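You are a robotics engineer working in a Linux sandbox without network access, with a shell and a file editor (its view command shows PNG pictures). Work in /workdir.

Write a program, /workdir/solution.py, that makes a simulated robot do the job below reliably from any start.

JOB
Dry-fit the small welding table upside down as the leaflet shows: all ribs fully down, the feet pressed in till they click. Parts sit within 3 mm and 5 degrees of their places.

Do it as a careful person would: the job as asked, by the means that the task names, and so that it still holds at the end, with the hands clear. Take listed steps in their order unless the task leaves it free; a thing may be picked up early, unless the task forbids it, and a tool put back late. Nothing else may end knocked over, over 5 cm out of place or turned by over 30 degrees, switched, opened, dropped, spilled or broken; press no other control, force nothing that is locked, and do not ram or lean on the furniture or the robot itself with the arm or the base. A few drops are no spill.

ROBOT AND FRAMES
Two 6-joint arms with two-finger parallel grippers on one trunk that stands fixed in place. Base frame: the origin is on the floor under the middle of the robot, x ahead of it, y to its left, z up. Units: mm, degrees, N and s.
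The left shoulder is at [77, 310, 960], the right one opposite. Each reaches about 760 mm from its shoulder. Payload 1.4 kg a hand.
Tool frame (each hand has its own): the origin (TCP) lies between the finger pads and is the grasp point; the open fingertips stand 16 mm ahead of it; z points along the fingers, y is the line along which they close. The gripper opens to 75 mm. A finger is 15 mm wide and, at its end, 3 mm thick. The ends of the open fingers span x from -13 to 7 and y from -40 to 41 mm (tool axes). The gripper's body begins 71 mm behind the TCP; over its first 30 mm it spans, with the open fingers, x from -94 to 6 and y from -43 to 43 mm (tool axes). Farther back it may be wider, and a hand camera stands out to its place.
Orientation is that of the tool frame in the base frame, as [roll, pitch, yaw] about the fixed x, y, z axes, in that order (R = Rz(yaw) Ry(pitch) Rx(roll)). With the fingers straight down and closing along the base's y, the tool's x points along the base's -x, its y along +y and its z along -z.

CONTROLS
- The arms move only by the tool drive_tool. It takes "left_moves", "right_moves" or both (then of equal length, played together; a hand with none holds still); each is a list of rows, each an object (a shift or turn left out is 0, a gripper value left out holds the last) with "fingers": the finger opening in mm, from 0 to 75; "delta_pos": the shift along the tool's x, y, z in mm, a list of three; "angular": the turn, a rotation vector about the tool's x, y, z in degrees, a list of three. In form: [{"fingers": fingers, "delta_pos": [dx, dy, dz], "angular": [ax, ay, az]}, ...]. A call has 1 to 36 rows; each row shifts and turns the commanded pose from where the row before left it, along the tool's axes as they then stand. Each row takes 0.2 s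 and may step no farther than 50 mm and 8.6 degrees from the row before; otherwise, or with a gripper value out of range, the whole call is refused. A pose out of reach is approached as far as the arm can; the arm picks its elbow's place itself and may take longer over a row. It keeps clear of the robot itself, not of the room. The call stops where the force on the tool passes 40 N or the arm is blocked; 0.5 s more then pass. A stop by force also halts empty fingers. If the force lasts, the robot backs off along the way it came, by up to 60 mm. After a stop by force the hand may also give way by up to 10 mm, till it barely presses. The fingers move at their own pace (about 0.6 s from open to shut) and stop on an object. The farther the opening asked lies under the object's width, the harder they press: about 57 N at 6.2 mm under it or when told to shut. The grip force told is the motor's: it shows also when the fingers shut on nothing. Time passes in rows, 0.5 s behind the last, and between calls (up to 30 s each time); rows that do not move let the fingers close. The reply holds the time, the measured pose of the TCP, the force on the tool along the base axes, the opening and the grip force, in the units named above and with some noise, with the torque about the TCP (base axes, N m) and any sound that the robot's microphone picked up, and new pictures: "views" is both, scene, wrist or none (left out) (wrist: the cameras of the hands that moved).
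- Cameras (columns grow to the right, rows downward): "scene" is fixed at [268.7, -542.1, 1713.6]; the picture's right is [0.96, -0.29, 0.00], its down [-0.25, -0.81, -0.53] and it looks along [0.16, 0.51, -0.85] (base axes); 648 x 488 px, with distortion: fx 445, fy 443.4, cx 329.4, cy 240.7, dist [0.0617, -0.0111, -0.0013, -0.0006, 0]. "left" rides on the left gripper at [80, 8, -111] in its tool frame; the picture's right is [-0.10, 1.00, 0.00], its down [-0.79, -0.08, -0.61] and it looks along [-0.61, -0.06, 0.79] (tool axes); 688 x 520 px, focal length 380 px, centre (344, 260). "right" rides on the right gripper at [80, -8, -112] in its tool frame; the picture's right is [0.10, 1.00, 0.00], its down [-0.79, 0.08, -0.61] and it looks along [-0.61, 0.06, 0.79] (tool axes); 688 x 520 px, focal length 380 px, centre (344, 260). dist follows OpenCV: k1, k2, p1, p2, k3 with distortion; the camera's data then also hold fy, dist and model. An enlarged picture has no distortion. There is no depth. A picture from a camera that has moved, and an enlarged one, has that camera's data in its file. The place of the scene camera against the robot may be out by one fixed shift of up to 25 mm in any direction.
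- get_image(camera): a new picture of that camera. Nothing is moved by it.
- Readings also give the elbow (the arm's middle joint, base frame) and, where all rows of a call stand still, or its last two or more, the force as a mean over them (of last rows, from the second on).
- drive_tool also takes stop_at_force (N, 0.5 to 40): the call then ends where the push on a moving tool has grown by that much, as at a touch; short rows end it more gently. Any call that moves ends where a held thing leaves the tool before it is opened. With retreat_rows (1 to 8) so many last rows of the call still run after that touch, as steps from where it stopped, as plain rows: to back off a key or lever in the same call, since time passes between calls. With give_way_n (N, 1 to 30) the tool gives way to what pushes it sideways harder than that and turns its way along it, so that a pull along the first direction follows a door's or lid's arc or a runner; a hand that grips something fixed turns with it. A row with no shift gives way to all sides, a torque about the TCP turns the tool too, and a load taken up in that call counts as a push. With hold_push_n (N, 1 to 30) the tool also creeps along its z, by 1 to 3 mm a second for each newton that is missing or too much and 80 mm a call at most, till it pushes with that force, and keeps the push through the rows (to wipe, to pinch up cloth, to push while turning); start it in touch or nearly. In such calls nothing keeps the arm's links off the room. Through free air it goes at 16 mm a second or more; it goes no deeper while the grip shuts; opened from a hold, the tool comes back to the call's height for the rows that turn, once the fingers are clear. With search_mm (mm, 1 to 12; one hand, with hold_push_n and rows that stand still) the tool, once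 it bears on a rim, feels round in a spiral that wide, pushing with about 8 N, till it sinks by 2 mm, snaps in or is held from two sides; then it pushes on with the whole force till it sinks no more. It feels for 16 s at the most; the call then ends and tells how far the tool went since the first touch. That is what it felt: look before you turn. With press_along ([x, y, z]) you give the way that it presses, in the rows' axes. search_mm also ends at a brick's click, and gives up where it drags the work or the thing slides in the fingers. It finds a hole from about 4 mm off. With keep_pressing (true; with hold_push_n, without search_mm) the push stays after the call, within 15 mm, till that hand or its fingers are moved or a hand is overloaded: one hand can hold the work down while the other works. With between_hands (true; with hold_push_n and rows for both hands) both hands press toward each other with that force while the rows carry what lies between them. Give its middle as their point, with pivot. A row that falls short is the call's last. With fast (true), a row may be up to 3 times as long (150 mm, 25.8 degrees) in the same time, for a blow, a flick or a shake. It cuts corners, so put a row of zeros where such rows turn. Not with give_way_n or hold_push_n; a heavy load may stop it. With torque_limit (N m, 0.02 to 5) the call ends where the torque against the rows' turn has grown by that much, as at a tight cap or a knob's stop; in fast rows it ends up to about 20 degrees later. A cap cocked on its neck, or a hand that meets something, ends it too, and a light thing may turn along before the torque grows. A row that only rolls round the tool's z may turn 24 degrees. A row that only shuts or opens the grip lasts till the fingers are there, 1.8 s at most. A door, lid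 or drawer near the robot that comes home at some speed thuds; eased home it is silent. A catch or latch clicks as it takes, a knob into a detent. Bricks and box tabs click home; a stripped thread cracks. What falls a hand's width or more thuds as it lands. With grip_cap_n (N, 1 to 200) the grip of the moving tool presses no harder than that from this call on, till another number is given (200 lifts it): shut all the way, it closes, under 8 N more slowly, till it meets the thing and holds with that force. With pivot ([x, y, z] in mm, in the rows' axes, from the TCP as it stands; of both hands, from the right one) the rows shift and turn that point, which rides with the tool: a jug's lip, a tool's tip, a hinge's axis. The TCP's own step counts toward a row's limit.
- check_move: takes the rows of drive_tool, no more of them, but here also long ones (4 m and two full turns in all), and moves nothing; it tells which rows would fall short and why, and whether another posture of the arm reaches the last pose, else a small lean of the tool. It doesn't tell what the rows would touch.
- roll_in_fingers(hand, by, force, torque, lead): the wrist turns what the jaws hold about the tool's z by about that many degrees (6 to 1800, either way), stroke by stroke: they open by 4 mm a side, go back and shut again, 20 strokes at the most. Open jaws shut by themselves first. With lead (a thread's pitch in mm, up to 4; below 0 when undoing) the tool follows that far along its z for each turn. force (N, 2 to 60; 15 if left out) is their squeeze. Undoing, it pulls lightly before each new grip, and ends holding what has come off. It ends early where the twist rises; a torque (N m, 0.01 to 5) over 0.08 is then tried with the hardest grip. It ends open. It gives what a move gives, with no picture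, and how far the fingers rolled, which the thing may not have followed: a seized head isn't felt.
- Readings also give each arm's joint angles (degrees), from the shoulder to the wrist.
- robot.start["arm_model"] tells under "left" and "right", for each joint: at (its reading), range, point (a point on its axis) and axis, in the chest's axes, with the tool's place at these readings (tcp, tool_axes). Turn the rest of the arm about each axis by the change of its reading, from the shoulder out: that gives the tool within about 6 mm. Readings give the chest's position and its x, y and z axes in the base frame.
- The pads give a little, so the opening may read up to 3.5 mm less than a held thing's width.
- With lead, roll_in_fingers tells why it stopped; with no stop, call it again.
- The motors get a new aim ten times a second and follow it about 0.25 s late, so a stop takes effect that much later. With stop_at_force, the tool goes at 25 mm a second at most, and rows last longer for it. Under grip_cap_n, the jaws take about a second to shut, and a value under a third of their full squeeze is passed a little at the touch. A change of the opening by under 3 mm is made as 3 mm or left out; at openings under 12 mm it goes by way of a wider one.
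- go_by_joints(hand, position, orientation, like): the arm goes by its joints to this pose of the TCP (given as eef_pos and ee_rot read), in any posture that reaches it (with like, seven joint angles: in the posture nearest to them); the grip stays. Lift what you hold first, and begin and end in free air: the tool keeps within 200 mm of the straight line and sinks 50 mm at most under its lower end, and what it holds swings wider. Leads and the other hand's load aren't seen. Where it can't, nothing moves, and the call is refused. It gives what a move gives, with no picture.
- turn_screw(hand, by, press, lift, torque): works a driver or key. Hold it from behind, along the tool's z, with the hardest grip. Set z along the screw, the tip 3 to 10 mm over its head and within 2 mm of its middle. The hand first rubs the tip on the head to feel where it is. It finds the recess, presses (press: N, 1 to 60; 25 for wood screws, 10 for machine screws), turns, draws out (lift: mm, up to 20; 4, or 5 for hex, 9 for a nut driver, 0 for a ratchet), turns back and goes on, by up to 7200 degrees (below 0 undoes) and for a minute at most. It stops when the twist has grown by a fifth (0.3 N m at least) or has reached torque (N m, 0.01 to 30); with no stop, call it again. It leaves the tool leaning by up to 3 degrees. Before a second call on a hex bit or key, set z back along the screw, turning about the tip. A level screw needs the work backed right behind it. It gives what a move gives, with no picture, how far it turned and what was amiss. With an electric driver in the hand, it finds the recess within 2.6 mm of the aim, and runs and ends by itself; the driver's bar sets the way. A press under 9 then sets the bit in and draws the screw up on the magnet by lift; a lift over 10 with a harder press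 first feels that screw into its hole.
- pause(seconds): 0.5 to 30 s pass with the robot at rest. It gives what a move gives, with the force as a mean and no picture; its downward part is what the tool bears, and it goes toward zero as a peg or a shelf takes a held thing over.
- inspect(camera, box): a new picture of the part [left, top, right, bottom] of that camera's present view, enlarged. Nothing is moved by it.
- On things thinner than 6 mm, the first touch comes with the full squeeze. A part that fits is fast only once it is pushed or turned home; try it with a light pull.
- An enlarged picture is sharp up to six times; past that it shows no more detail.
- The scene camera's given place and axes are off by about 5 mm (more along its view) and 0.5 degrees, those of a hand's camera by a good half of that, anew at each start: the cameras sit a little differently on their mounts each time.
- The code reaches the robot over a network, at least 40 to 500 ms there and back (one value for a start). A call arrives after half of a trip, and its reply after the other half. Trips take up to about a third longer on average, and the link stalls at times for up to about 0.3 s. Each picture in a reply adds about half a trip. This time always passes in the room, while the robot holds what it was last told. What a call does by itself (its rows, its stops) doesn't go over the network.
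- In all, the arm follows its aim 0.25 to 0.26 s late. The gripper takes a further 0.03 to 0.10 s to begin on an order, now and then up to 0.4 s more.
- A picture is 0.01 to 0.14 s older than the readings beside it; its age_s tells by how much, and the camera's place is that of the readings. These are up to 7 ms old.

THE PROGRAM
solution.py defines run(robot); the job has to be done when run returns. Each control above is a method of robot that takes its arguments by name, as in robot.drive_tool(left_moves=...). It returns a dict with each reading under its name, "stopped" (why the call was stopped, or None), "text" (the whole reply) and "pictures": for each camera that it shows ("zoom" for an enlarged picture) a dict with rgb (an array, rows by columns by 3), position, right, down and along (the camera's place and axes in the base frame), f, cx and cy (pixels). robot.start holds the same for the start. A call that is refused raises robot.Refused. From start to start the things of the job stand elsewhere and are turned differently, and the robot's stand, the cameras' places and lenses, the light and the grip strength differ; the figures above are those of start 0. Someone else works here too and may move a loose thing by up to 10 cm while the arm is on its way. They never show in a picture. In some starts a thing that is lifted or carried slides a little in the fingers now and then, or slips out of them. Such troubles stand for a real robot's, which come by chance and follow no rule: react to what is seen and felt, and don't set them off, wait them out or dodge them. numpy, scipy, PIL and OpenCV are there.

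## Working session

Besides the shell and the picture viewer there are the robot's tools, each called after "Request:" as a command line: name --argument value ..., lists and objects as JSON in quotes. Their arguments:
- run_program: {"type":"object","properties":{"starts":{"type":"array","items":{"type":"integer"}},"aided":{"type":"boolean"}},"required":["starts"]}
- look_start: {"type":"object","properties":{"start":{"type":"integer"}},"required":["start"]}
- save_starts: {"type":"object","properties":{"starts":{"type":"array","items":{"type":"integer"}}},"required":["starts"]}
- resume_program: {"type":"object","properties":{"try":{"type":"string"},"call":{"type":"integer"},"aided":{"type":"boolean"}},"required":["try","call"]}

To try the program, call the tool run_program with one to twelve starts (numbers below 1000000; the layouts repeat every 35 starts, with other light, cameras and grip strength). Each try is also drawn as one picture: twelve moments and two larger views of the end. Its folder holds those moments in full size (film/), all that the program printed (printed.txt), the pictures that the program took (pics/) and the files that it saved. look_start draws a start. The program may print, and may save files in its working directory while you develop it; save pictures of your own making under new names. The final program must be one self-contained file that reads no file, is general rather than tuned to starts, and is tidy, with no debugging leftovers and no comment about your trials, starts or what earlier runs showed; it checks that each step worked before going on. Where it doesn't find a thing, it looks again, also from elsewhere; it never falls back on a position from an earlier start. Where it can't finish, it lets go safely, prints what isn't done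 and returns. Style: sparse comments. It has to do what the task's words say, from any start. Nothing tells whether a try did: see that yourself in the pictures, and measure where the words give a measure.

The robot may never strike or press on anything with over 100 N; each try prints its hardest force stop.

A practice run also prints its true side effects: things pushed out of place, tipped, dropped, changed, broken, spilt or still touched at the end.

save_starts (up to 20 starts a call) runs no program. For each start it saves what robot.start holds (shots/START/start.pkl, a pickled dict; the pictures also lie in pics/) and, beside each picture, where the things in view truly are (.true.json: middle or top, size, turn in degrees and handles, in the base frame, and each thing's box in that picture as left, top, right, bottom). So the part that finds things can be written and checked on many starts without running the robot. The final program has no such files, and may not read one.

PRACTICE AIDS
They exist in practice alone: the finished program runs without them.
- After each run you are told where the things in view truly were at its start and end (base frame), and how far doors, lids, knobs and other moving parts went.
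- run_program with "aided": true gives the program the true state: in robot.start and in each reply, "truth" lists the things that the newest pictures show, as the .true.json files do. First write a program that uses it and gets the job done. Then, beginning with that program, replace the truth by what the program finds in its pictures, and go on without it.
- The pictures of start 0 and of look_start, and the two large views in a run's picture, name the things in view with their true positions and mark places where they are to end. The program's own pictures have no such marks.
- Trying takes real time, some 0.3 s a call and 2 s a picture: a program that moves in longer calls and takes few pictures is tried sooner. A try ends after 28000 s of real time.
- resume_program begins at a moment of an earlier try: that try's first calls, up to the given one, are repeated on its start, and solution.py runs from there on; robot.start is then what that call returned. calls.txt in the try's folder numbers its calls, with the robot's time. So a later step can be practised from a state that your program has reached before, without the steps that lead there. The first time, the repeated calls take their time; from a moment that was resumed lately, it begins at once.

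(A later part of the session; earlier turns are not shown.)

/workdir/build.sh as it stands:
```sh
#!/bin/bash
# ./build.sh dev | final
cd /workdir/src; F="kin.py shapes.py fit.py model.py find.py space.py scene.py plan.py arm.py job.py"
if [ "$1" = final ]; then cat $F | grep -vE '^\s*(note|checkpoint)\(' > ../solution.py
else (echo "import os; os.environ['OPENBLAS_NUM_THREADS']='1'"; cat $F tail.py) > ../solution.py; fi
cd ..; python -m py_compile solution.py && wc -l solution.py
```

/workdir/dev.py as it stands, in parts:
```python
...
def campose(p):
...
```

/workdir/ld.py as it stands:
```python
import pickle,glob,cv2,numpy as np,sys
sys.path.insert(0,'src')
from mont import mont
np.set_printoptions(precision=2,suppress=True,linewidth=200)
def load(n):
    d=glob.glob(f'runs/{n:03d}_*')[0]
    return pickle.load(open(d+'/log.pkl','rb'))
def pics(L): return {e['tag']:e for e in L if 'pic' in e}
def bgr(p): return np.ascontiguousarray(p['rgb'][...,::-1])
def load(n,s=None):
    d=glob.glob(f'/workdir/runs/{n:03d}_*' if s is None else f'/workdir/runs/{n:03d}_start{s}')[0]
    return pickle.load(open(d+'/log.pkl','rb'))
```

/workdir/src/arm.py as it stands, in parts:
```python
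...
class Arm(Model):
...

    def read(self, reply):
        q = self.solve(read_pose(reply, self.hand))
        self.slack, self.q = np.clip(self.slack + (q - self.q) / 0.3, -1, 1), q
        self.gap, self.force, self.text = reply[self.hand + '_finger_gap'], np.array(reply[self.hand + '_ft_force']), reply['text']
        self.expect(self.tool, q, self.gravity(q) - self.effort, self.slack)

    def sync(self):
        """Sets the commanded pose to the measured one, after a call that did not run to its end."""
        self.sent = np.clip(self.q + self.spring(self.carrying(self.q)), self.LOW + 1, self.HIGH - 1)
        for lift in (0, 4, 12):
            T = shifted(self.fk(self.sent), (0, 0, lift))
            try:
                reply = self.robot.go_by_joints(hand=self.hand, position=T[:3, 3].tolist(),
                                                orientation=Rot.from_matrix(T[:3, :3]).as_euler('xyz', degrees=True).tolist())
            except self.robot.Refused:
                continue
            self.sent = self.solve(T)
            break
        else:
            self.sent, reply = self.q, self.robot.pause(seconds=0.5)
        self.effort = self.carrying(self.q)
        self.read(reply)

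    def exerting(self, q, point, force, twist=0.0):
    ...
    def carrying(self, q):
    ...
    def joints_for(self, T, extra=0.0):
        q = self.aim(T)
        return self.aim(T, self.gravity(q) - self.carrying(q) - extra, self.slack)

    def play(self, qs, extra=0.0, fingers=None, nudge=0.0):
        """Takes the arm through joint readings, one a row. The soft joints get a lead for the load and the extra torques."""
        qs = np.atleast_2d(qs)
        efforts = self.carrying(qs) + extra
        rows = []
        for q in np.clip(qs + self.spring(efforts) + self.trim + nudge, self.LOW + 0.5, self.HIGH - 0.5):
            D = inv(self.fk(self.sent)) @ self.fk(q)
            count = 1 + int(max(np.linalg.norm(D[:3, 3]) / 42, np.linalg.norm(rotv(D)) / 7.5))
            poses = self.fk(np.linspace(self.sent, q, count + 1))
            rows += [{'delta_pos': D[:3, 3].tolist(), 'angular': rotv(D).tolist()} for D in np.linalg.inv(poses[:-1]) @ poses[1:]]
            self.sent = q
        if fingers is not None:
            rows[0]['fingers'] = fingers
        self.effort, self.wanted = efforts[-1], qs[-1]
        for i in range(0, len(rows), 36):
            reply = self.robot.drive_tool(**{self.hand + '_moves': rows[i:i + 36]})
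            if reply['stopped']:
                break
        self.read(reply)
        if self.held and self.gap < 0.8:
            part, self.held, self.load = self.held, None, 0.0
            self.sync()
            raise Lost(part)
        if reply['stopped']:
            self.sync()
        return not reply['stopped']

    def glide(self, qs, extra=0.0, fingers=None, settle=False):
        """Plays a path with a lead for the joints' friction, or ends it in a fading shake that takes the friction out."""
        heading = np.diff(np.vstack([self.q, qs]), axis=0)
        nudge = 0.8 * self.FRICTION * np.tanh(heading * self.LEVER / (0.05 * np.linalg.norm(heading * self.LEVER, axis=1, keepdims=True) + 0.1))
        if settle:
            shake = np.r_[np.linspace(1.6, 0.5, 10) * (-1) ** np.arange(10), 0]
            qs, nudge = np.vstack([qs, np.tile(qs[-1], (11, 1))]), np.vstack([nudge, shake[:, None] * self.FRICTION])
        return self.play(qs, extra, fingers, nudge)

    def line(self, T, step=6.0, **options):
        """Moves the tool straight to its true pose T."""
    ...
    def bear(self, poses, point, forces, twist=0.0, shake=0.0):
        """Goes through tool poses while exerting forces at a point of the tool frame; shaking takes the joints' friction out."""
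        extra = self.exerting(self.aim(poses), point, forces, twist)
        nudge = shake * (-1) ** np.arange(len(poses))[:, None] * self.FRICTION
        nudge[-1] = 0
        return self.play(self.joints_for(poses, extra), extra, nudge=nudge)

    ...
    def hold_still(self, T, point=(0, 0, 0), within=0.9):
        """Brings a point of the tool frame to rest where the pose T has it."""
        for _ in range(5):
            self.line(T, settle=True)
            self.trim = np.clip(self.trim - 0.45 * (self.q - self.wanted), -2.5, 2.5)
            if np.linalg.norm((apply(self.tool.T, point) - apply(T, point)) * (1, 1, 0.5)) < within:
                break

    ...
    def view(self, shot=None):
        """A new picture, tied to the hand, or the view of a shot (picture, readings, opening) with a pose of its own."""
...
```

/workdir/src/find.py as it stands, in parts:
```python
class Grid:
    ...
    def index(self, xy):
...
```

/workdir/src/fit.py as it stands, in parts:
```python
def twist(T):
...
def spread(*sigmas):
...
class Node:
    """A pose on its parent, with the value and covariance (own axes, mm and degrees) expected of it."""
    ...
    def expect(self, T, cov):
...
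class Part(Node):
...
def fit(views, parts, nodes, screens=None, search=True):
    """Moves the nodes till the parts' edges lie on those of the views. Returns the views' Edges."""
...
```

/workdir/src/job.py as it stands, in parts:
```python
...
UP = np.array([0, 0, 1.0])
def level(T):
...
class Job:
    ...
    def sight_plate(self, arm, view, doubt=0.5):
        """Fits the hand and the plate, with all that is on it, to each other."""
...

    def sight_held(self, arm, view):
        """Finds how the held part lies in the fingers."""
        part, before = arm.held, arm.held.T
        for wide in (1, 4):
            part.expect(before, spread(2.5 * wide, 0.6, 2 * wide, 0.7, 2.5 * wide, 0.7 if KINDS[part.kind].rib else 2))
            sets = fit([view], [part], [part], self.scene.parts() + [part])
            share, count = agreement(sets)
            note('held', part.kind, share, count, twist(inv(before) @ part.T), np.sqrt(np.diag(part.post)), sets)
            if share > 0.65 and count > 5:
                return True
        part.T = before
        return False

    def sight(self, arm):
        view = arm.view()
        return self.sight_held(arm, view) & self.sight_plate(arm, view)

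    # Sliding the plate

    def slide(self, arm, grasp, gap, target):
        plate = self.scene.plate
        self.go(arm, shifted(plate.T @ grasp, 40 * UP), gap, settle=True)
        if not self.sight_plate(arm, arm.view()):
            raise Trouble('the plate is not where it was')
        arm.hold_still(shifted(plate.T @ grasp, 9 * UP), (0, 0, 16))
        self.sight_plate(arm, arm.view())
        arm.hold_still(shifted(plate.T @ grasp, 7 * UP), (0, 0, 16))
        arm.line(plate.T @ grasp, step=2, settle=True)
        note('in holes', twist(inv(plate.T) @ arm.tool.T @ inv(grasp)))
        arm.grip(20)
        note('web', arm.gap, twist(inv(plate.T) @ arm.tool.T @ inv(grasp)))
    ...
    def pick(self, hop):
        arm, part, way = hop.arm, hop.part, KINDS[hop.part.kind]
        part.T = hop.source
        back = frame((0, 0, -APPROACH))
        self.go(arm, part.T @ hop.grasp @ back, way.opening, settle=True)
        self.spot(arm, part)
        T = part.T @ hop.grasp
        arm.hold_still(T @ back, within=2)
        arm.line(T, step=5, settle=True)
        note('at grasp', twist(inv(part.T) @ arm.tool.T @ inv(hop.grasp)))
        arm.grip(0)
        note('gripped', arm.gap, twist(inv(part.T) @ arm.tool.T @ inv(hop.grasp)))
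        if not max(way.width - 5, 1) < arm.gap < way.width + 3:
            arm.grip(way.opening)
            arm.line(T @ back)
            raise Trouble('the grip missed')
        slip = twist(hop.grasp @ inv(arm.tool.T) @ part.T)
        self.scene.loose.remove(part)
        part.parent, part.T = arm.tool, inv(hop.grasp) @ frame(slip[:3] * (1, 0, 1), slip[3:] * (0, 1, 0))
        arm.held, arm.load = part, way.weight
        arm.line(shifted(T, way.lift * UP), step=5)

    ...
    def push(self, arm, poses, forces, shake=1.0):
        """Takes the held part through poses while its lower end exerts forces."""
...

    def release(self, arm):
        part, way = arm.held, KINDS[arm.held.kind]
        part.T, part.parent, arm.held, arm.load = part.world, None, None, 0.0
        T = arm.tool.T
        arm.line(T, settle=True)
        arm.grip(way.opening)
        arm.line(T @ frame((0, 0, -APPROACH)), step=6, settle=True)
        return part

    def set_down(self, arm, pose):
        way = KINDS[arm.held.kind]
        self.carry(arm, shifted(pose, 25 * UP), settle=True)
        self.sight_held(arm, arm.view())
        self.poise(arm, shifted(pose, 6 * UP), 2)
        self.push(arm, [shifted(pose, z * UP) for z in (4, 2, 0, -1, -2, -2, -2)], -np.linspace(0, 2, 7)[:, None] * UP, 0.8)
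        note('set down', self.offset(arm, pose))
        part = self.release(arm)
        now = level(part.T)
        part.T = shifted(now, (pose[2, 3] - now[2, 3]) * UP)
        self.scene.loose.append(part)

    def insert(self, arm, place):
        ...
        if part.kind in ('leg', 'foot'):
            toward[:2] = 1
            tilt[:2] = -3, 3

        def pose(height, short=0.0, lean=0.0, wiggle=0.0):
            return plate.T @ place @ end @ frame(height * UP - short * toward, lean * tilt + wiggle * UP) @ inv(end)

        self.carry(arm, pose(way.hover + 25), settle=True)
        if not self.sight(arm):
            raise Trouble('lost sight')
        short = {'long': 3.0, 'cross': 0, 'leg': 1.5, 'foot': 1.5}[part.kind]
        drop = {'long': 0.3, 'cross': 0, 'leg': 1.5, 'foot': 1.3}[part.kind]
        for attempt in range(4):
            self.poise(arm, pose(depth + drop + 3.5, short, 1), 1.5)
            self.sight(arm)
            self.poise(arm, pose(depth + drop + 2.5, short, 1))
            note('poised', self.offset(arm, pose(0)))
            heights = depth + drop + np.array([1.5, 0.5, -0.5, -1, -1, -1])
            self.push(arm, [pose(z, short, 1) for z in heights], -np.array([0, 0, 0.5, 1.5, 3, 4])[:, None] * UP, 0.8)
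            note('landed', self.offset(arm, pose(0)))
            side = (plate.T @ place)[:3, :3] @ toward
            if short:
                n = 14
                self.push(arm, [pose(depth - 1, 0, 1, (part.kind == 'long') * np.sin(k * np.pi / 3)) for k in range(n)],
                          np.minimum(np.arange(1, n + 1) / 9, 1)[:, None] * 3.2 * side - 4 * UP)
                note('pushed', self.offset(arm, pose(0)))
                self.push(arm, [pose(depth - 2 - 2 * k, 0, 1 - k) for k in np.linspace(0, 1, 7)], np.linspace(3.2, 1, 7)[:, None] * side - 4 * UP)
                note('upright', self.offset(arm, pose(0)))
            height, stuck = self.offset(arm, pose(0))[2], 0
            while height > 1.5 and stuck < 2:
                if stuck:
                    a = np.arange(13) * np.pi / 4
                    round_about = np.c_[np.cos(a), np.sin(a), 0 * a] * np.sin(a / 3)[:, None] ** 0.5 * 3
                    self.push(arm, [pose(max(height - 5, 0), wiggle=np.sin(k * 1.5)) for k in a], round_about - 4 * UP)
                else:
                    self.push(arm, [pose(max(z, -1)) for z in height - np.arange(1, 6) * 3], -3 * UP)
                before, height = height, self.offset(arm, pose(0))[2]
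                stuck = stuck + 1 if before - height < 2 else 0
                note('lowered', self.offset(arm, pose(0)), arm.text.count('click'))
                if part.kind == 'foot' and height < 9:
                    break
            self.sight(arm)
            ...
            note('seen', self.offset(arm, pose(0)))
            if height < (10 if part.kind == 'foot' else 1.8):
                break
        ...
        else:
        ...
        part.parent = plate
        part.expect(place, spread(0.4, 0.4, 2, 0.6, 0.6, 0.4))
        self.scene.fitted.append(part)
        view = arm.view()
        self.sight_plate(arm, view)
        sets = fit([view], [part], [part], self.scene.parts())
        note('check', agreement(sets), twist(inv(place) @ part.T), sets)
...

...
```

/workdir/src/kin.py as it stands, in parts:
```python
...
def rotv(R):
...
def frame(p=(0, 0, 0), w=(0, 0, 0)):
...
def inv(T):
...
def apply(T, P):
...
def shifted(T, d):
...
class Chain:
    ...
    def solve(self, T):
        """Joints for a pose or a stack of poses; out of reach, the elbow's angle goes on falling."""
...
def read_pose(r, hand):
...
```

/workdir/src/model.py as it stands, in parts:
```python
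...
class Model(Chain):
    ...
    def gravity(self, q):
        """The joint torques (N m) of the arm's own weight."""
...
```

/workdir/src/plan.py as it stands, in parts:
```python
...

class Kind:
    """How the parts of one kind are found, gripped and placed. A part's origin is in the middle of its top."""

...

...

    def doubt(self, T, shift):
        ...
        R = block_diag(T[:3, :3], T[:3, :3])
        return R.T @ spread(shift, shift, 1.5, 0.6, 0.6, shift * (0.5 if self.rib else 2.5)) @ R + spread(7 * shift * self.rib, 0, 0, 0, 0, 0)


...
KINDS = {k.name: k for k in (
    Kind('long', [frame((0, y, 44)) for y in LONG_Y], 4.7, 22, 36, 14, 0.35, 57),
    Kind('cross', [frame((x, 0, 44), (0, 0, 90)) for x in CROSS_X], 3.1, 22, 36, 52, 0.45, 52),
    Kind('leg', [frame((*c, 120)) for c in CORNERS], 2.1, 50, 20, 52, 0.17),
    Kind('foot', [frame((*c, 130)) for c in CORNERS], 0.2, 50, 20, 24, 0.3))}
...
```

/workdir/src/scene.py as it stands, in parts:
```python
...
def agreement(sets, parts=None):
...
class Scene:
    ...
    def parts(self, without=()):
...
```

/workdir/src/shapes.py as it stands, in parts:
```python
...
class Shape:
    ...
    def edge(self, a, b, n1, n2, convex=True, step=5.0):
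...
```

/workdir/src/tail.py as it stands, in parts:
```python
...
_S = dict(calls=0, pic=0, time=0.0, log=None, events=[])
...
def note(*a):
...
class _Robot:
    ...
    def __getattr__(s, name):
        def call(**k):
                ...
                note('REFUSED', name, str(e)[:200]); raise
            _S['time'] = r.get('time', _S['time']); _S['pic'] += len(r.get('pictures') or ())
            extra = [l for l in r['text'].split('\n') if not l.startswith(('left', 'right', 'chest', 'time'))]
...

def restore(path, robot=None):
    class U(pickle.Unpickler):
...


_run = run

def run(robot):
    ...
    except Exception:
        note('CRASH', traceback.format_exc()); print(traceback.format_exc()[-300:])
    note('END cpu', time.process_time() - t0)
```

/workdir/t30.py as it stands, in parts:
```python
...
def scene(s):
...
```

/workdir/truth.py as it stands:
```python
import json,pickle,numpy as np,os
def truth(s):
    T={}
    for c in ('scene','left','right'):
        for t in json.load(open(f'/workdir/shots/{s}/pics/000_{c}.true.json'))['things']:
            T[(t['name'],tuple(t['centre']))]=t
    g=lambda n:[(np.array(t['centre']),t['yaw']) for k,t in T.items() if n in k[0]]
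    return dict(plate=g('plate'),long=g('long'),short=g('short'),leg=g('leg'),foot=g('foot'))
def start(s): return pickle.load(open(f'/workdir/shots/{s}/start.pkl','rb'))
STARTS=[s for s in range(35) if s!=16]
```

View /workdir/v/m.png

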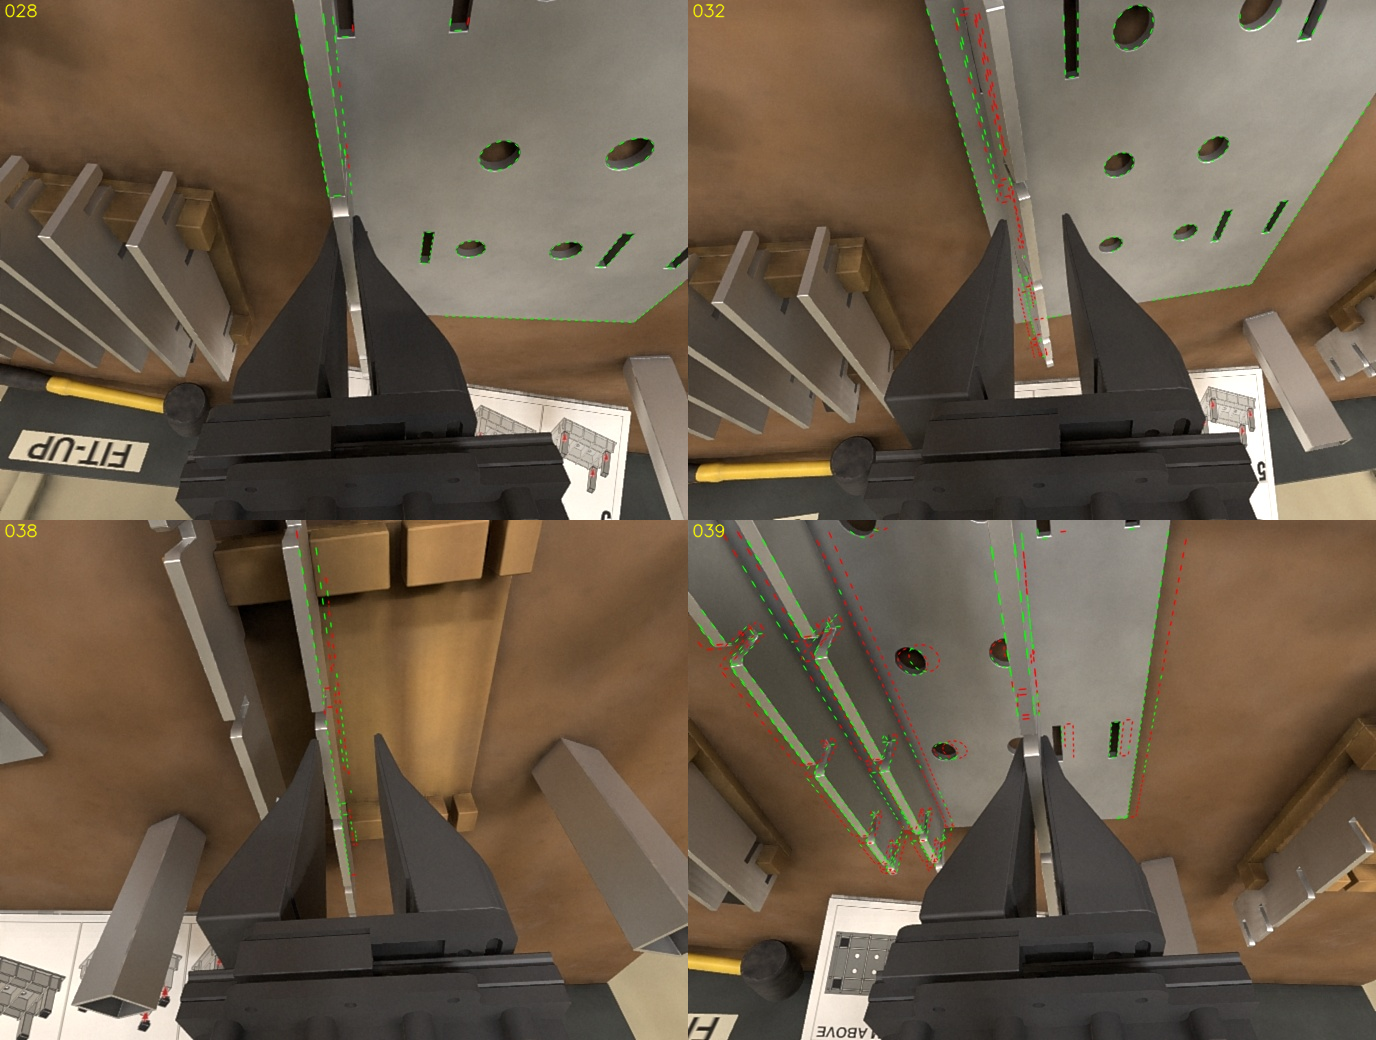

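```bash
cd /workdir; ls runs/016_start18 runs/016_start18/film; ls runs/016_start18/pics | tail -8; cat runs/016_start18/printed.txt | head -5
```

```text
runs/016_start18:
calls.txt
ck
film
film.png
log.txt
ov
pics
printed.txt
solution.py

runs/016_start18/film:
00_0s.png
01_23s.png
02_53s.png
03_74s.png
04_104s.png
05_131s.png
06_157s.png
07_195s.png
08_232s.png
09_278s.png
10_350s.png
11_409s.png
182_left.json
182_left.png
187_left.json
187_left.png
189_left.json
189_left.png
199_left.json
199_left.png
semble
    self.fit_part(kind, place)
    ~~~~~~~~~~~~~^^^^^^^^^^^^^
  File "solution.py", line 1491, in fit_part
    return self.insert(hop.arm, turned)
```

View /workdir/runs/016_start18/film.png

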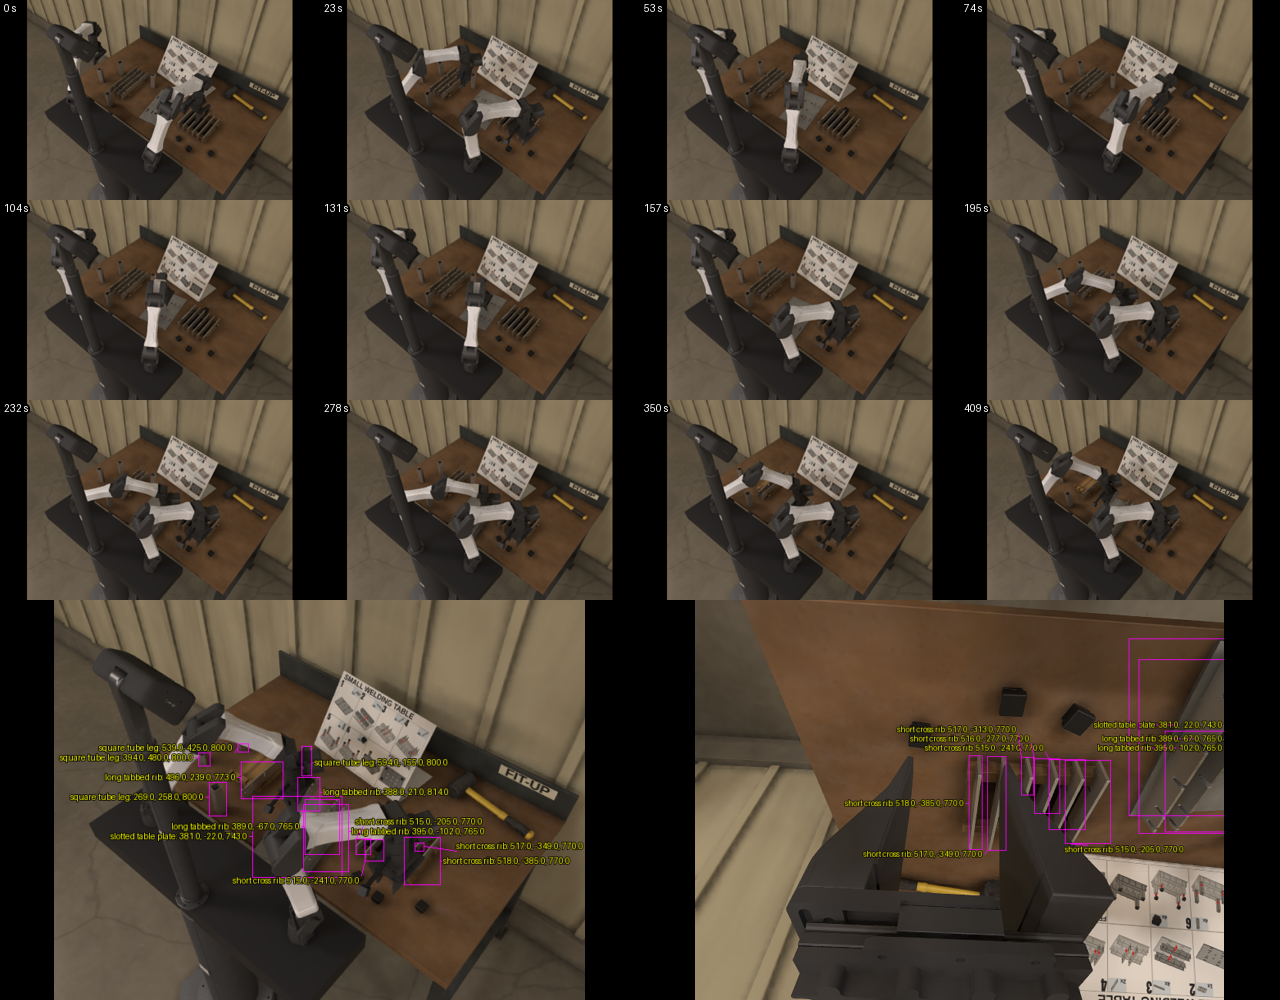

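```bash
cd /workdir; cat > dbg.py <<'EOF'
from dev import *
import json
_t=open('/workdir/src/tail.py').read(); exec(_t[_t.index('def restore'):_t.index('_run = run')])
def rdir(n,s): return f'/workdir/runs/{n:03d}_start{s}'
def ck(n,s,call):
    c=max(int(os.path.basename(f)[:-4]) for f in glob.glob(rdir(n,s)+'/ck/*.pkl') if int(os.path.basename(f)[:-4])<=call)
    return restore(rdir(n,s)+f'/ck/{c}.pkl')[0]
def shot(n,s,k):
    fs=sorted((f for f in glob.glob(rdir(n,s)+'/pics/*.png') if not os.path.basename(f).startswith('000')),key=lambda f:int(os.path.basename(f).split('_')[0]))
    f=fs[k-1]; j=json.load(open(f[:-3]+'json')); j['rgb']=cv2.imread(f)[...,::-1].copy(); j['hand']=f[:-4].split('_')[-1]; return j
def view_of(job,n,s,k):
    p=shot(n,s,k); arm=job.arms[p['hand']=='right']; st=start(s%35); m0=inv(read_pose(st,arm.hand))@campose(st['pictures'][arm.hand])
    q=arm.solve(campose(p)@inv(m0)); return arm.view((p,(q,arm.gravity(q),np.zeros(6)),10))
EOF
cat > t32.py <<'EOF'
from dbg import *
job=ck(16,18,152); print(shot(16,18,39).keys())
for k in (32,37,39):
    v=view_of(job,16,18,k); P=job.scene.plate; v.tool.expect(v.tool.T,spread(3,3,3,1,1,1))
    R=job.scene.fitted[:1 if k==32 else 2]
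    print(k,agreement(fit([v],[P],[v.tool],[P]+R)))
    for r in R:
        T=frame((0,r.T[1,3],44),rotv(r.T)) if 0 else r.T.copy(); base=T@frame((0,0,-44)); n=Node(base,spread(.5,2,1,7,.4,.4),P); part=Part('long',frame((0,0,44)),None,n)
        print(agreement(fit([v],[part],[n],[P,part])),twist(inv(base)@n.T))
EOF
python t32.py; grep -E "landed|pushed|upright|seen|check|lowered|poised" runs/016_start25/log.txt | cut -c1-100
```

```text
dict_keys(['position', 'right', 'down', 'along', 'f', 'cx', 'cy', 'age_s', 'rgb', 'hand'])
32 (np.float64(0.9586608595141802), np.float64(163.2387177986624))
(np.float64(0.8275483412819815), np.float64(64.2127876776934)) [-0.13  3.96  0.21 -4.95 -0.16 -0.06]
37 (np.float64(0.9889458019739469), np.float64(142.2110070117005))
(np.float64(0.9589593430293861), np.float64(83.71698485194807)) [  0.49  -5.69   1.69 -17.43   0.14   0.01]
(np.float64(0.9484578749369639), np.float64(58.20481783261736)) [  0.01   0.09  -0.55 -10.09   0.25  -0.02]
39 (np.float64(0.8754402376535253), np.float64(89.63261623512788))
(np.float64(0.9705691138911428), np.float64(139.51645952388077)) [ -0.09  -0.39   0.8  -10.65  -0.27  -0.08]
(np.float64(0.8734953396972162), np.float64(126.69295971183897)) [  0.07  -0.04   0.4  -10.13  -0.1   -0.13]
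64 136 poised [0.5 -3.6 8.4 -6.1 -0.3 0.1]
65 138 landed [-0.4 -2.2 2.3 -5.9 0.2 -0.0]
66 141 pushed [-0.5 -2.7 1.9 -6.5 0.3 -0.1]
67 143 upright [-0.5 0.0 0.8 -0.8 -0.1 0.1]
68 143 seen [-0.1 -0.5 0.1 -0.7 -0.4 0.1]
72 152 check 1.00 47.04 [0.1 0.1 0.1 -0.0 0.1 0.0] #27
94 215 poised [0.3 -3.4 9.1 -6.1 0.0 -0.0]
95 216 landed [0.1 -2.6 3.2 -5.9 -0.1 -0.3]
96 220 pushed [-0.4 -2.2 2.6 -6.1 -0.0 -0.1]
97 222 upright [0.3 -0.2 1.5 -0.7 -0.3 -0.2]
98 223 lowered [0.2 -1.6 1.7 -0.3 -0.5 -0.2] 0
99 227 lowered [1.2 -0.7 1.7 -0.1 -0.3 0.0] 0
100 227 seen [0.8 -0.8 0.8 -0.1 -0.6 -0.1]
104 236 check 0.99 117.40 [0.0 -0.0 0.1 -0.5 -0.2 0.1] #32
125 297 poised [1.8 -4.1 10.1 -6.1 -0.2 0.1]
126 299 landed [-1.2 -3.3 7.0 -6.1 0.1 -0.2]
127 302 pushed [-1.6 0.3 2.0 -5.8 0.3 0.0]
128 304 upright [-0.5 2.2 1.5 -0.2 0.2 0.0]
129 304 seen [0.2 -0.0 1.9 -1.1 -0.4 -0.0]
137 324 poised [-0.2 -4.3 10.7 -6.2 -0.1 0.0]
138 326 landed [0.2 -4.6 10.2 -6.5 0.2 0.2]
139 330 pushed [-2.8 0.6 6.8 -5.8 0.5 0.9]
140 332 upright [-2.7 0.5 2.9 -0.7 0.7 0.3]
141 333 lowered [-3.4 -0.4 2.0 -0.5 0.9 0.2] 0
142 337 lowered [-2.5 0.1 1.8 -0.0 0.2 0.3] 0
143 337 seen [-1.9 -0.2 3.0 -0.2 0.5 -0.0]
155 368 poised [0.5 -3.2 10.5 -6.0 0.1 -0.3]
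156 370 landed [0.4 -3.9 9.4 -6.4 0.2 -0.1]
157 374 pushed [-0.5 4.9 8.8 -5.0 0.0 0.4]
158 376 upright [-0.4 11.3 8.4 1.8 0.1 0.0]
159 377 lowered [-1.1 10.6 8.2 2.0 0.1 -0.1] 0
160 381 lowered [-2.3 -0.8 7.5 0.5 -0.4 -0.3] 0
161 381 seen [-2.0 -1.2 9.0 0.8 -0.1 -0.6]
173 413 poised [2.5 -5.3 9.6 -6.8 -0.3 0.0]
174 414 landed [2.2 -5.9 9.5 -6.7 -0.4 -0.0]
175 418 pushed [2.6 -0.8 9.6 -6.2 -0.3 1.0]
176 420 upright [1.6 6.4 8.9 1.0 -0.5 0.3]
177 421 lowered [1.1 5.4 9.1 1.2 -0.5 0.2] 0
178 425 lowered [4.7 -0.9 9.4 -0.0 -1.3 0.2] 0
179 425 seen [5.3 -0.2 9.7 -0.1 -0.7 0.2]
```

```bash
cd /workdir; python - <<'EOF'
def sub(f,*pairs):
    s=open(f).read()
    for a,b in zip(pairs[::2],pairs[1::2]):
        assert s.count(a)==1,(f,a,s.count(a))
        s=s.replace(a,b)
    open(f,'w').write(s)
open('ed.py','w').write('''def sub(f,*pairs):
    f='/workdir/src/'+f; s=open(f).read()
    for a,b in zip(pairs[::2],pairs[1::2]):
        assert s.count(a)==1,(f,a,s.count(a))
        s=s.replace(a,b)
    open(f,'w').write(s)
def cut(f,a,b,new):
    f='/workdir/src/'+f; s=open(f).read(); i=s.index(a); j=s.index(b,i) if b else len(s)
    open(f,'w').write(s[:i]+new+s[j:])
''')
from ed import *
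sub('arm.py',"    def read(self, reply):","    def read(self, reply, shaken=False):",
"np.clip(self.slack + (q - self.q) / 0.3, -1, 1), q","np.clip(self.slack + (q - self.q) / 0.3, -1, 1) * (not shaken), q",
"self.carrying(q) - extra, self.slack)","self.carrying(q) - extra)",
"fingers=None, nudge=0.0):","fingers=None, nudge=0.0, shaken=False):",
"""        self.read(reply)
        if self.held and""","""        self.read(reply, shaken)
        if self.held and""",
"return self.play(qs, extra, fingers, nudge)","return self.play(qs, extra, fingers, nudge, settle)",
"""        nudge = shake * (-1) ** np.arange(len(poses))[:, None] * self.FRICTION
        nudge[-1] = 0
        return self.play(self.joints_for(poses, extra), extra, nudge=nudge)""",
"""        shake = shake * (-1) ** np.arange(len(poses)) * np.minimum(np.arange(len(poses))[::-1] / 3, 1)
        return self.play(self.joints_for(poses, extra), extra, None, shake[:, None] * self.FRICTION, shake.any())""")
sub('plan.py',"""        return R.T @ spread(shift, shift, 1.5, 0.6, 0.6, shift * (0.5 if self.rib else 2.5)) @ R + spread(7 * shift * self.rib, 0, 0, 0, 0, 0)
""","""        cov = R.T @ spread(shift, shift, 1.5, 0.6, 0.6, shift * (0.5 if self.rib else 2.5)) @ R
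        return cov + (spread(4 * shift, 0, 0, 0, 0, 0) + leaning(2.5)) * self.rib
""","class Kind:",'''def leaning(sigma):
    """The covariance of a rib that may lean about its lower edge."""
    v = sigma * np.array([0, -np.radians(44), 0, 1, 0, 0])
    return np.outer(v, v)


class Kind:''')
cut('job.py',"    def sight_held(","    # Sliding",'''    def sight_held(self, arm, view):
        """Finds how the held part lies in the fingers; it may have slid."""
        part = arm.held
        T, cov = part.T, part.post + spread(0.3, 0.1, 0.3, 0.15, 0.3, 0.15)
        tries = []
        for slid in (0, 1):
            part.expect(T, cov + slid * spread(6, 0.3, 6, 0.5, 8, 0.5))
            sets = fit([view], [part], [part], self.scene.parts() + [part])
            share, count = agreement(sets)
            note('held', part.kind, share, count, twist(inv(T) @ part.T), np.sqrt(np.diag(part.post)), sets)
            tries.append((share * (count > 4) - 0.08 * slid, part.T, part.post))
            if share > 0.88 and count > 4:
                break
        share, *found = max(tries, key=lambda t: t[0])
        part.expect(*(found if share > 0.6 else (T, cov)))
        return share > 0.6

    def sight_pressed(self, arm):
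        """Finds the pose of a hand that bears on something, which bends the arm."""
        view, scene = arm.view(), self.scene
        arm.tool.expect(arm.tool.T, arm.tool.cov + spread(2, 2, 2, 0.5, 0.5, 0.5))
        sets = fit([view], [scene.plate] + scene.fitted, [arm.tool], scene.parts() + [arm.held])
        note('pressed', agreement(sets), twist(inv(arm.tool.T0) @ arm.tool.T), sets)
        self.sight_held(arm, view)

    def sight(self, arm):
        view = arm.view()
        return self.sight_held(arm, view) & self.sight_plate(arm, view)

''')
sub('job.py',"""        part.parent, part.T = arm.tool, inv(hop.grasp) @ frame(slip[:3] * (1, 0, 1), slip[3:] * (0, 1, 0))
""","""        part.parent = arm.tool
        part.expect(inv(hop.grasp) @ frame(slip[:3] * (1, 0, 1), slip[3:] * (0, 1, 0)), spread(1.2, 0.6, 1.0, 0.7, 1.2, 0.6 if way.rib else 2))
""","""        T = part.T @ hop.grasp
""","""        if way.rib:
            part.T = level(part.T)
        T = part.T @ hop.grasp
""","""    def release(self, arm):
        part, way = arm.held, KINDS[arm.held.kind]
        part.T, part.parent, arm.held, arm.load = part.world, None, None, 0.0
        T = arm.tool.T
        arm.line(T, settle=True)
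""","""    def release(self, arm, pose):
        part, way = arm.held, KINDS[arm.held.kind]
        T = pose @ inv(part.T)
        part.T, part.parent, arm.held, arm.load = pose, None, None, 0.0
        arm.line(T, settle=True)
        note('letting go', twist(inv(T) @ arm.tool.T))
""","""        part = self.release(arm)
        now = level(part.T)
        part.T = shifted(now, (pose[2, 3] - now[2, 3]) * UP)
        self.scene.loose.append(part)
""","""        self.scene.loose.append(self.release(arm, level(arm.held.world)))
""","""                self.push(arm, [pose(depth - 2 - 2 * k, 0, 1 - k) for k in np.linspace(0, 1, 7)], np.linspace(3.2, 1, 7)[:, None] * side - 4 * UP)
""","""                ease = np.r_[np.linspace(0, 1, 7), [1] * 6]
                self.push(arm, [pose(depth - 2 - 3 * k, 0, 1 - k) for k in ease], np.maximum(np.linspace(3.2, -1.5, 13), 0)[:, None] * side - 3 * UP)
""","while height > 1.5 and stuck < 2:","while height > 2.5 and stuck < 2:",
"""            self.sight(arm)
            height = self""","""            self.sight_pressed(arm)
            height = self""","else 1.8):","else 2.6):","        self.release(arm)\n","        self.release(arm, pose(0))\n",
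"""        part.expect(place, spread(0.4, 0.4, 2, 0.6, 0.6, 0.4))
        self.scene.fitted.append(part)
        view = arm.view()
        self.sight_plate(arm, view)
""","""        part.expect(place, spread(0.4, 0.4, 2, 0.6, 0.6, 0.4) + leaning(5) * (part.kind == 'long'))
        view = arm.view()
        self.scene.fixed.append(part)
        self.sight_plate(arm, view)
        self.scene.fitted.append(self.scene.fixed.pop())
""")
sub('tail.py',"_run = run\n",'''_run = run
_picture = Arm.picture


def _logged(a):
    p = _picture(a)
    _S['events'].append(dict(pic=_S['pic'], hand=a.hand, q=a.q, effort=a.effort, sent=a.sent, trim=a.trim, slack=a.slack, force=a.force, gap=a.gap, theta=a.theta, held=a.held and (a.held.kind, a.held.T)))
    pickle.dump(_S['events'], open('events.pkl', 'wb'))
    return p


Arm.picture = _logged
''',"print(traceback.format_exc()[-300:])","print(traceback.format_exc()[-60:])")
sub('arm.py',"""            self.trim = np.clip(""","""            note('  still', apply(self.tool.T, point) - apply(T, point), (self.q - self.wanted) * 10, self.trim * 10)
            self.trim = np.clip(""")
EOF
./build.sh dev
```

```text
1634 solution.py
```

Request:
run_program --starts '[25,18]'

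```text
start 25: the program ran to its end; ended at 423 s after 175 calls; force stops 0; side effects: st long2 is still touched; picture: runs/017_start25/film.png
truly, at the start (base frame, mm): slotted table plate middle [396.0, 1.0, 743.0], turned -10.0 degrees; long tabbed rib middle [437.0, 278.0, 773.0], turned -6.0 degrees; long tabbed rib middle [434.0, 242.0, 773.0], turned -6.0 degrees; long tabbed rib middle [430.0, 207.0, 773.0], turned -6.0 degrees; long tabbed rib middle [426.0, 171.0, 773.0], turned -6.0 degrees; short cross rib middle [488.0, -256.0, 770.0], turned -6.0 degrees; short cross rib middle [484.0, -292.0, 770.0], turned -6.0 degrees; short cross rib middle [481.0, -328.0, 770.0], turned -6.0 degrees; short cross rib middle [477.0, -364.0, 770.0], turned -6.0 degrees; short cross rib middle [474.0, -400.0, 770.0], turned -6.0 degrees; short cross rib middle [470.0, -436.0, 770.0], turned -6.0 degrees; square tube leg middle [336.0, 386.0, 800.0], turned 89.0 degrees; square tube leg middle [252.0, 397.0, 800.0], turned 62.0 degrees; square tube leg middle [436.0, 402.0, 800.0], turned -97.0 degrees; square tube leg middle [230.0, 310.0, 800.0], turned 15.0 degrees; push-in foot middle [284.0, -533.0, 752.0], turned -20.0 degrees
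truly, at the end (base frame, mm): slotted table plate middle [396.0, 2.0, 743.0], turned -10.0 degrees; long tabbed rib middle [410.0, 86.0, 765.0], turned -10.0 degrees; long tabbed rib middle [404.0, 50.0, 765.0], turned -10.0 degrees; long tabbed rib middle [400.0, -46.0, 772.0], turned -10.0 degrees; long tabbed rib middle [426.0, 171.0, 773.0], turned -6.0 degrees; short cross rib middle [488.0, -256.0, 770.0], turned -6.0 degrees; short cross rib middle [484.0, -292.0, 770.0], turned -6.0 degrees; short cross rib middle [481.0, -328.0, 770.0], turned -6.0 degrees; short cross rib middle [477.0, -364.0, 770.0], turned -6.0 degrees; short cross rib middle [474.0, -400.0, 770.0], turned -6.0 degrees; short cross rib middle [470.0, -436.0, 770.0], turned -6.0 degrees; square tube leg middle [336.0, 386.0, 800.0], turned 89.0 degrees; square tube leg middle [252.0, 397.0, 800.0], turned 62.0 degrees; square tube leg middle [436.0, 402.0, 800.0], turned -97.0 degrees; square tube leg middle [230.0, 310.0, 800.0], turned 15.0 degrees; push-in foot middle [284.0, -533.0, 752.0], turned -20.0 degrees
('it does not go in')
<run_path>.Trouble: it does not go in

start 18: the program ran to its end; ended at 450 s after 177 calls; force stops 0; side effects: st long2 is still touched; picture: runs/017_start18/film.png
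truly, at the start (base frame, mm): slotted table plate middle [481.0, -38.0, 743.0], turned 10.0 degrees; long tabbed rib middle [489.0, 347.0, 773.0], turned 3.0 degrees; long tabbed rib middle [492.0, 311.0, 773.0], turned 3.0 degrees; long tabbed rib middle [494.0, 275.0, 773.0], turned 3.0 degrees; long tabbed rib middle [496.0, 239.0, 773.0], turned 3.0 degrees; short cross rib middle [515.0, -205.0, 770.0], turned 1.0 degrees; short cross rib middle [515.0, -241.0, 770.0], turned 1.0 degrees; short cross rib middle [516.0, -277.0, 770.0], turned 1.0 degrees; short cross rib middle [517.0, -313.0, 770.0], turned 1.0 degrees; short cross rib middle [517.0, -349.0, 770.0], turned 1.0 degrees; short cross rib middle [518.0, -385.0, 770.0], turned 1.0 degrees; square tube leg middle [594.0, 155.0, 800.0], turned 25.0 degrees; square tube leg middle [539.0, 425.0, 800.0], turned 158.0 degrees; square tube leg middle [269.0, 258.0, 800.0], turned 172.0 degrees; square tube leg middle [394.0, 480.0, 800.0], turned -154.0 degrees; push-in foot middle [648.0, -264.0, 752.0], turned -101.0 degrees
truly, at the end (base frame, mm): slotted table plate middle [376.0, -29.0, 743.0], turned 9.0 degrees; long tabbed rib middle [389.0, -109.0, 765.0], turned 9.0 degrees; long tabbed rib middle [383.0, -74.0, 765.0], turned 9.0 degrees; long tabbed rib middle [375.0, 10.0, 812.0], turned 10.0 degrees; long tabbed rib middle [496.0, 239.0, 773.0], turned 4.0 degrees; short cross rib middle [515.0, -205.0, 770.0], turned 1.0 degrees; short cross rib middle [515.0, -241.0, 770.0], turned 1.0 degrees; short cross rib middle [516.0, -277.0, 770.0], turned 1.0 degrees; short cross rib middle [517.0, -313.0, 770.0], turned 1.0 degrees; short cross rib middle [517.0, -349.0, 770.0], turned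 1.0 degrees; short cross rib middle [518.0, -385.0, 770.0], turned 1.0 degrees; square tube leg middle [594.0, 155.0, 800.0], turned 25.0 degrees; square tube leg middle [539.0, 425.0, 800.0], turned 158.0 degrees; square tube leg middle [269.0, 258.0, 800.0], turned 172.0 degrees; square tube leg middle [394.0, 480.0, 800.0], turned -154.0 degrees; push-in foot middle [648.0, -264.0, 752.0], turned -101.0 degrees
 raise Trouble('lost sight')
<run_path>.Trouble: lost sight
```

```bash
cd /workdir; for s in 25 18; do grep -vE "still| go |drag" runs/017_start$s/log.txt | grep -E "HOP|landed|pushed|upright|seen|check|lowered|poised|press |REPLY|CRASH|Trouble|END" | cut -c1-90 | tail -42; done
```

```text
66 144 pushed [-1.0 0.4 6.1 -6.3 0.2 0.1]
67 147 upright [-0.8 0.4 2.0 -0.1 0.0 -0.1]
68 147 seen [2.4 -0.4 1.4 -0.7 -1.9 0.2]
72 156 check 0.99 123.04 [0.2 0.2 0.6 -0.9 0.2 0.0] #27
72 156 HOP long left True 1.59 [421.6 241.7 797.5] [395.8 48.7 790.0] [-0.9 -10.0]
91 210 poised [-0.3 -3.1 8.2 -6.0 0.1 -0.1]
92 211 landed [-0.9 -1.9 6.5 -5.8 0.2 0.1]
93 215 pushed [-2.3 0.0 1.8 -6.3 0.6 0.3]
94 218 upright [-1.1 -0.3 0.7 -0.2 0.1 0.1]
95 218 seen [-0.2 -0.3 0.7 -0.5 -0.2 0.2]
99 228 check 0.99 84.00 [0.1 -0.1 0.2 -0.4 0.1 -0.0] #32
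99 228 HOP long left True 1.72 [418.8 205.8 797.5] [380.6 -48.2 790.0] [-0.9 -10.0]
120 289 poised [3.2 -6.9 13.4 -7.0 -0.7 0.1]
121 291 landed [3.5 -7.9 11.0 -7.1 -0.6 0.1]
122 294 pushed [2.6 1.3 7.4 -5.9 -0.4 1.0]
123 298 upright [1.4 7.2 7.2 1.6 -0.3 -0.0]
124 299 lowered [1.3 7.1 7.3 1.6 -0.3 -0.0] 0
125 303 lowered [5.7 -0.3 6.9 0.5 -1.3 -0.1] 0
126 303 seen [7.3 -0.1 8.0 0.4 -1.9 -0.2]
135 326 poised [0.4 -2.9 9.3 -5.9 -0.0 0.0]
136 328 landed [-0.2 -4.1 7.6 -5.8 -0.5 -0.4]
137 331 pushed [-0.5 3.1 7.5 -5.3 -0.0 0.4]
138 334 upright [-1.7 8.8 7.4 1.6 0.1 -0.0]
139 336 lowered [-1.6 8.5 7.3 1.6 0.1 -0.0] 0
140 339 lowered [-1.3 -1.2 7.1 -0.2 0.1 -0.2] 0
141 339 seen [-0.7 -1.3 7.6 -0.3 -0.3 -0.1]
153 371 poised [3.3 -6.3 9.9 -6.6 -0.3 0.1]
154 373 landed [3.3 -7.6 8.1 -7.3 -0.6 0.0]
155 376 pushed [3.7 -1.3 7.5 -6.5 -0.6 0.4]
156 380 upright [2.3 5.5 7.0 1.0 -0.7 0.1]
157 381 lowered [2.2 5.6 6.9 1.1 -0.7 0.1] 0
158 385 lowered [3.9 -5.2 6.9 -0.8 -1.3 0.1] 0
159 385 seen [-2.7 -5.4 8.3 -0.9 3.0 -0.2]
168 408 poised [0.2 -1.2 7.0 -5.7 -0.1 0.1]
169 409 landed [-0.1 -1.8 6.7 -5.8 -0.2 -0.0]
170 413 pushed [0.7 4.7 6.4 -4.9 0.1 0.3]
171 416 upright [-2.2 12.6 6.4 2.4 -0.0 0.2]
172 418 lowered [-1.5 11.3 6.0 2.3 -0.1 0.1] 0
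173 421 lowered [4.1 -0.3 5.8 0.3 -1.1 -0.4] 0
174 421 seen [3.3 -0.1 6.7 0.3 -1.4 -0.3]
175 423 CRASH Traceback (most recent call last):
175 423 END cpu 16.22
77 160 HOP long left True 2.28 [476.3 348.8 799.0] [398.3 -120.8 790.0] [-1.7 -20.0]
98 227 poised [0.2 -4.4 9.8 -6.5 -0.1 0.0]
99 229 landed [-0.9 -2.1 6.3 -5.8 0.2 -0.1]
100 233 pushed [-1.9 13.6 6.9 -3.2 0.4 0.8]
101 236 upright [-1.7 8.0 6.5 1.7 0.0 0.1]
102 238 lowered [-1.3 8.6 5.8 1.7 0.1 0.1] 0
103 242 lowered [4.8 1.9 6.1 0.2 -0.9 1.0] 0
104 242 seen [4.9 5.1 4.6 0.5 0.6 1.0]
112 264 poised [-1.1 -2.5 8.2 -6.0 0.0 0.0]
113 266 landed [-1.3 0.4 4.8 -5.4 0.1 -0.1]
114 269 pushed [-1.3 15.6 4.5 -2.7 0.3 0.1]
115 273 upright [-0.7 5.6 4.5 1.1 -0.1 0.1]
116 274 lowered [-1.0 5.1 4.2 1.0 -0.1 0.1] 0
117 278 lowered [6.3 -15.1 2.7 -2.8 -1.7 1.8] 0
118 278 seen [6.5 -15.7 4.1 -3.0 -1.7 2.3]
127 304 poised [1.2 -4.0 6.2 -6.1 -0.1 0.2]
128 306 landed [-0.6 -4.4 6.0 -6.0 -0.1 -0.2]
129 309 pushed [-1.7 2.4 0.8 -5.3 0.4 -0.0]
130 313 upright [-1.4 3.3 0.9 0.9 0.6 -0.1]
131 313 seen [-0.3 0.2 0.4 1.0 0.5 -0.1]
135 322 check 0.89 86.46 [-0.5 7.9 -1.6 -10.1 -1.1 -0.1] #34
135 322 HOP long left True 1.86 [481.4 312.4 797.6] [389.8 -84.5 790.0] [-0.9 -10.0]
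157 393 poised [0.6 -3.3 9.5 -6.0 -0.1 -0.0]
158 395 landed [-0.4 -0.9 2.8 -5.8 -0.1 0.0]
159 398 pushed [-0.7 -1.2 1.4 -6.1 0.3 0.1]
160 402 upright [-1.0 -0.3 0.8 -0.1 0.0 0.1]
161 402 seen [-0.5 0.1 1.9 0.2 0.3 0.1]
165 411 check 0.94 86.50 [0.0 8.2 -0.1 -9.9 -0.1 -0.1] #39
165 411 HOP long left True 1.50 [484.5 276.5 797.6] [369.7 12.7 790.0] [-0.9 -10.0]
177 450 CRASH Traceback (most recent call last):
    raise Trouble('lost sight')
<run_path>.Trouble: lost sight
177 450 END cpu 16.85
```

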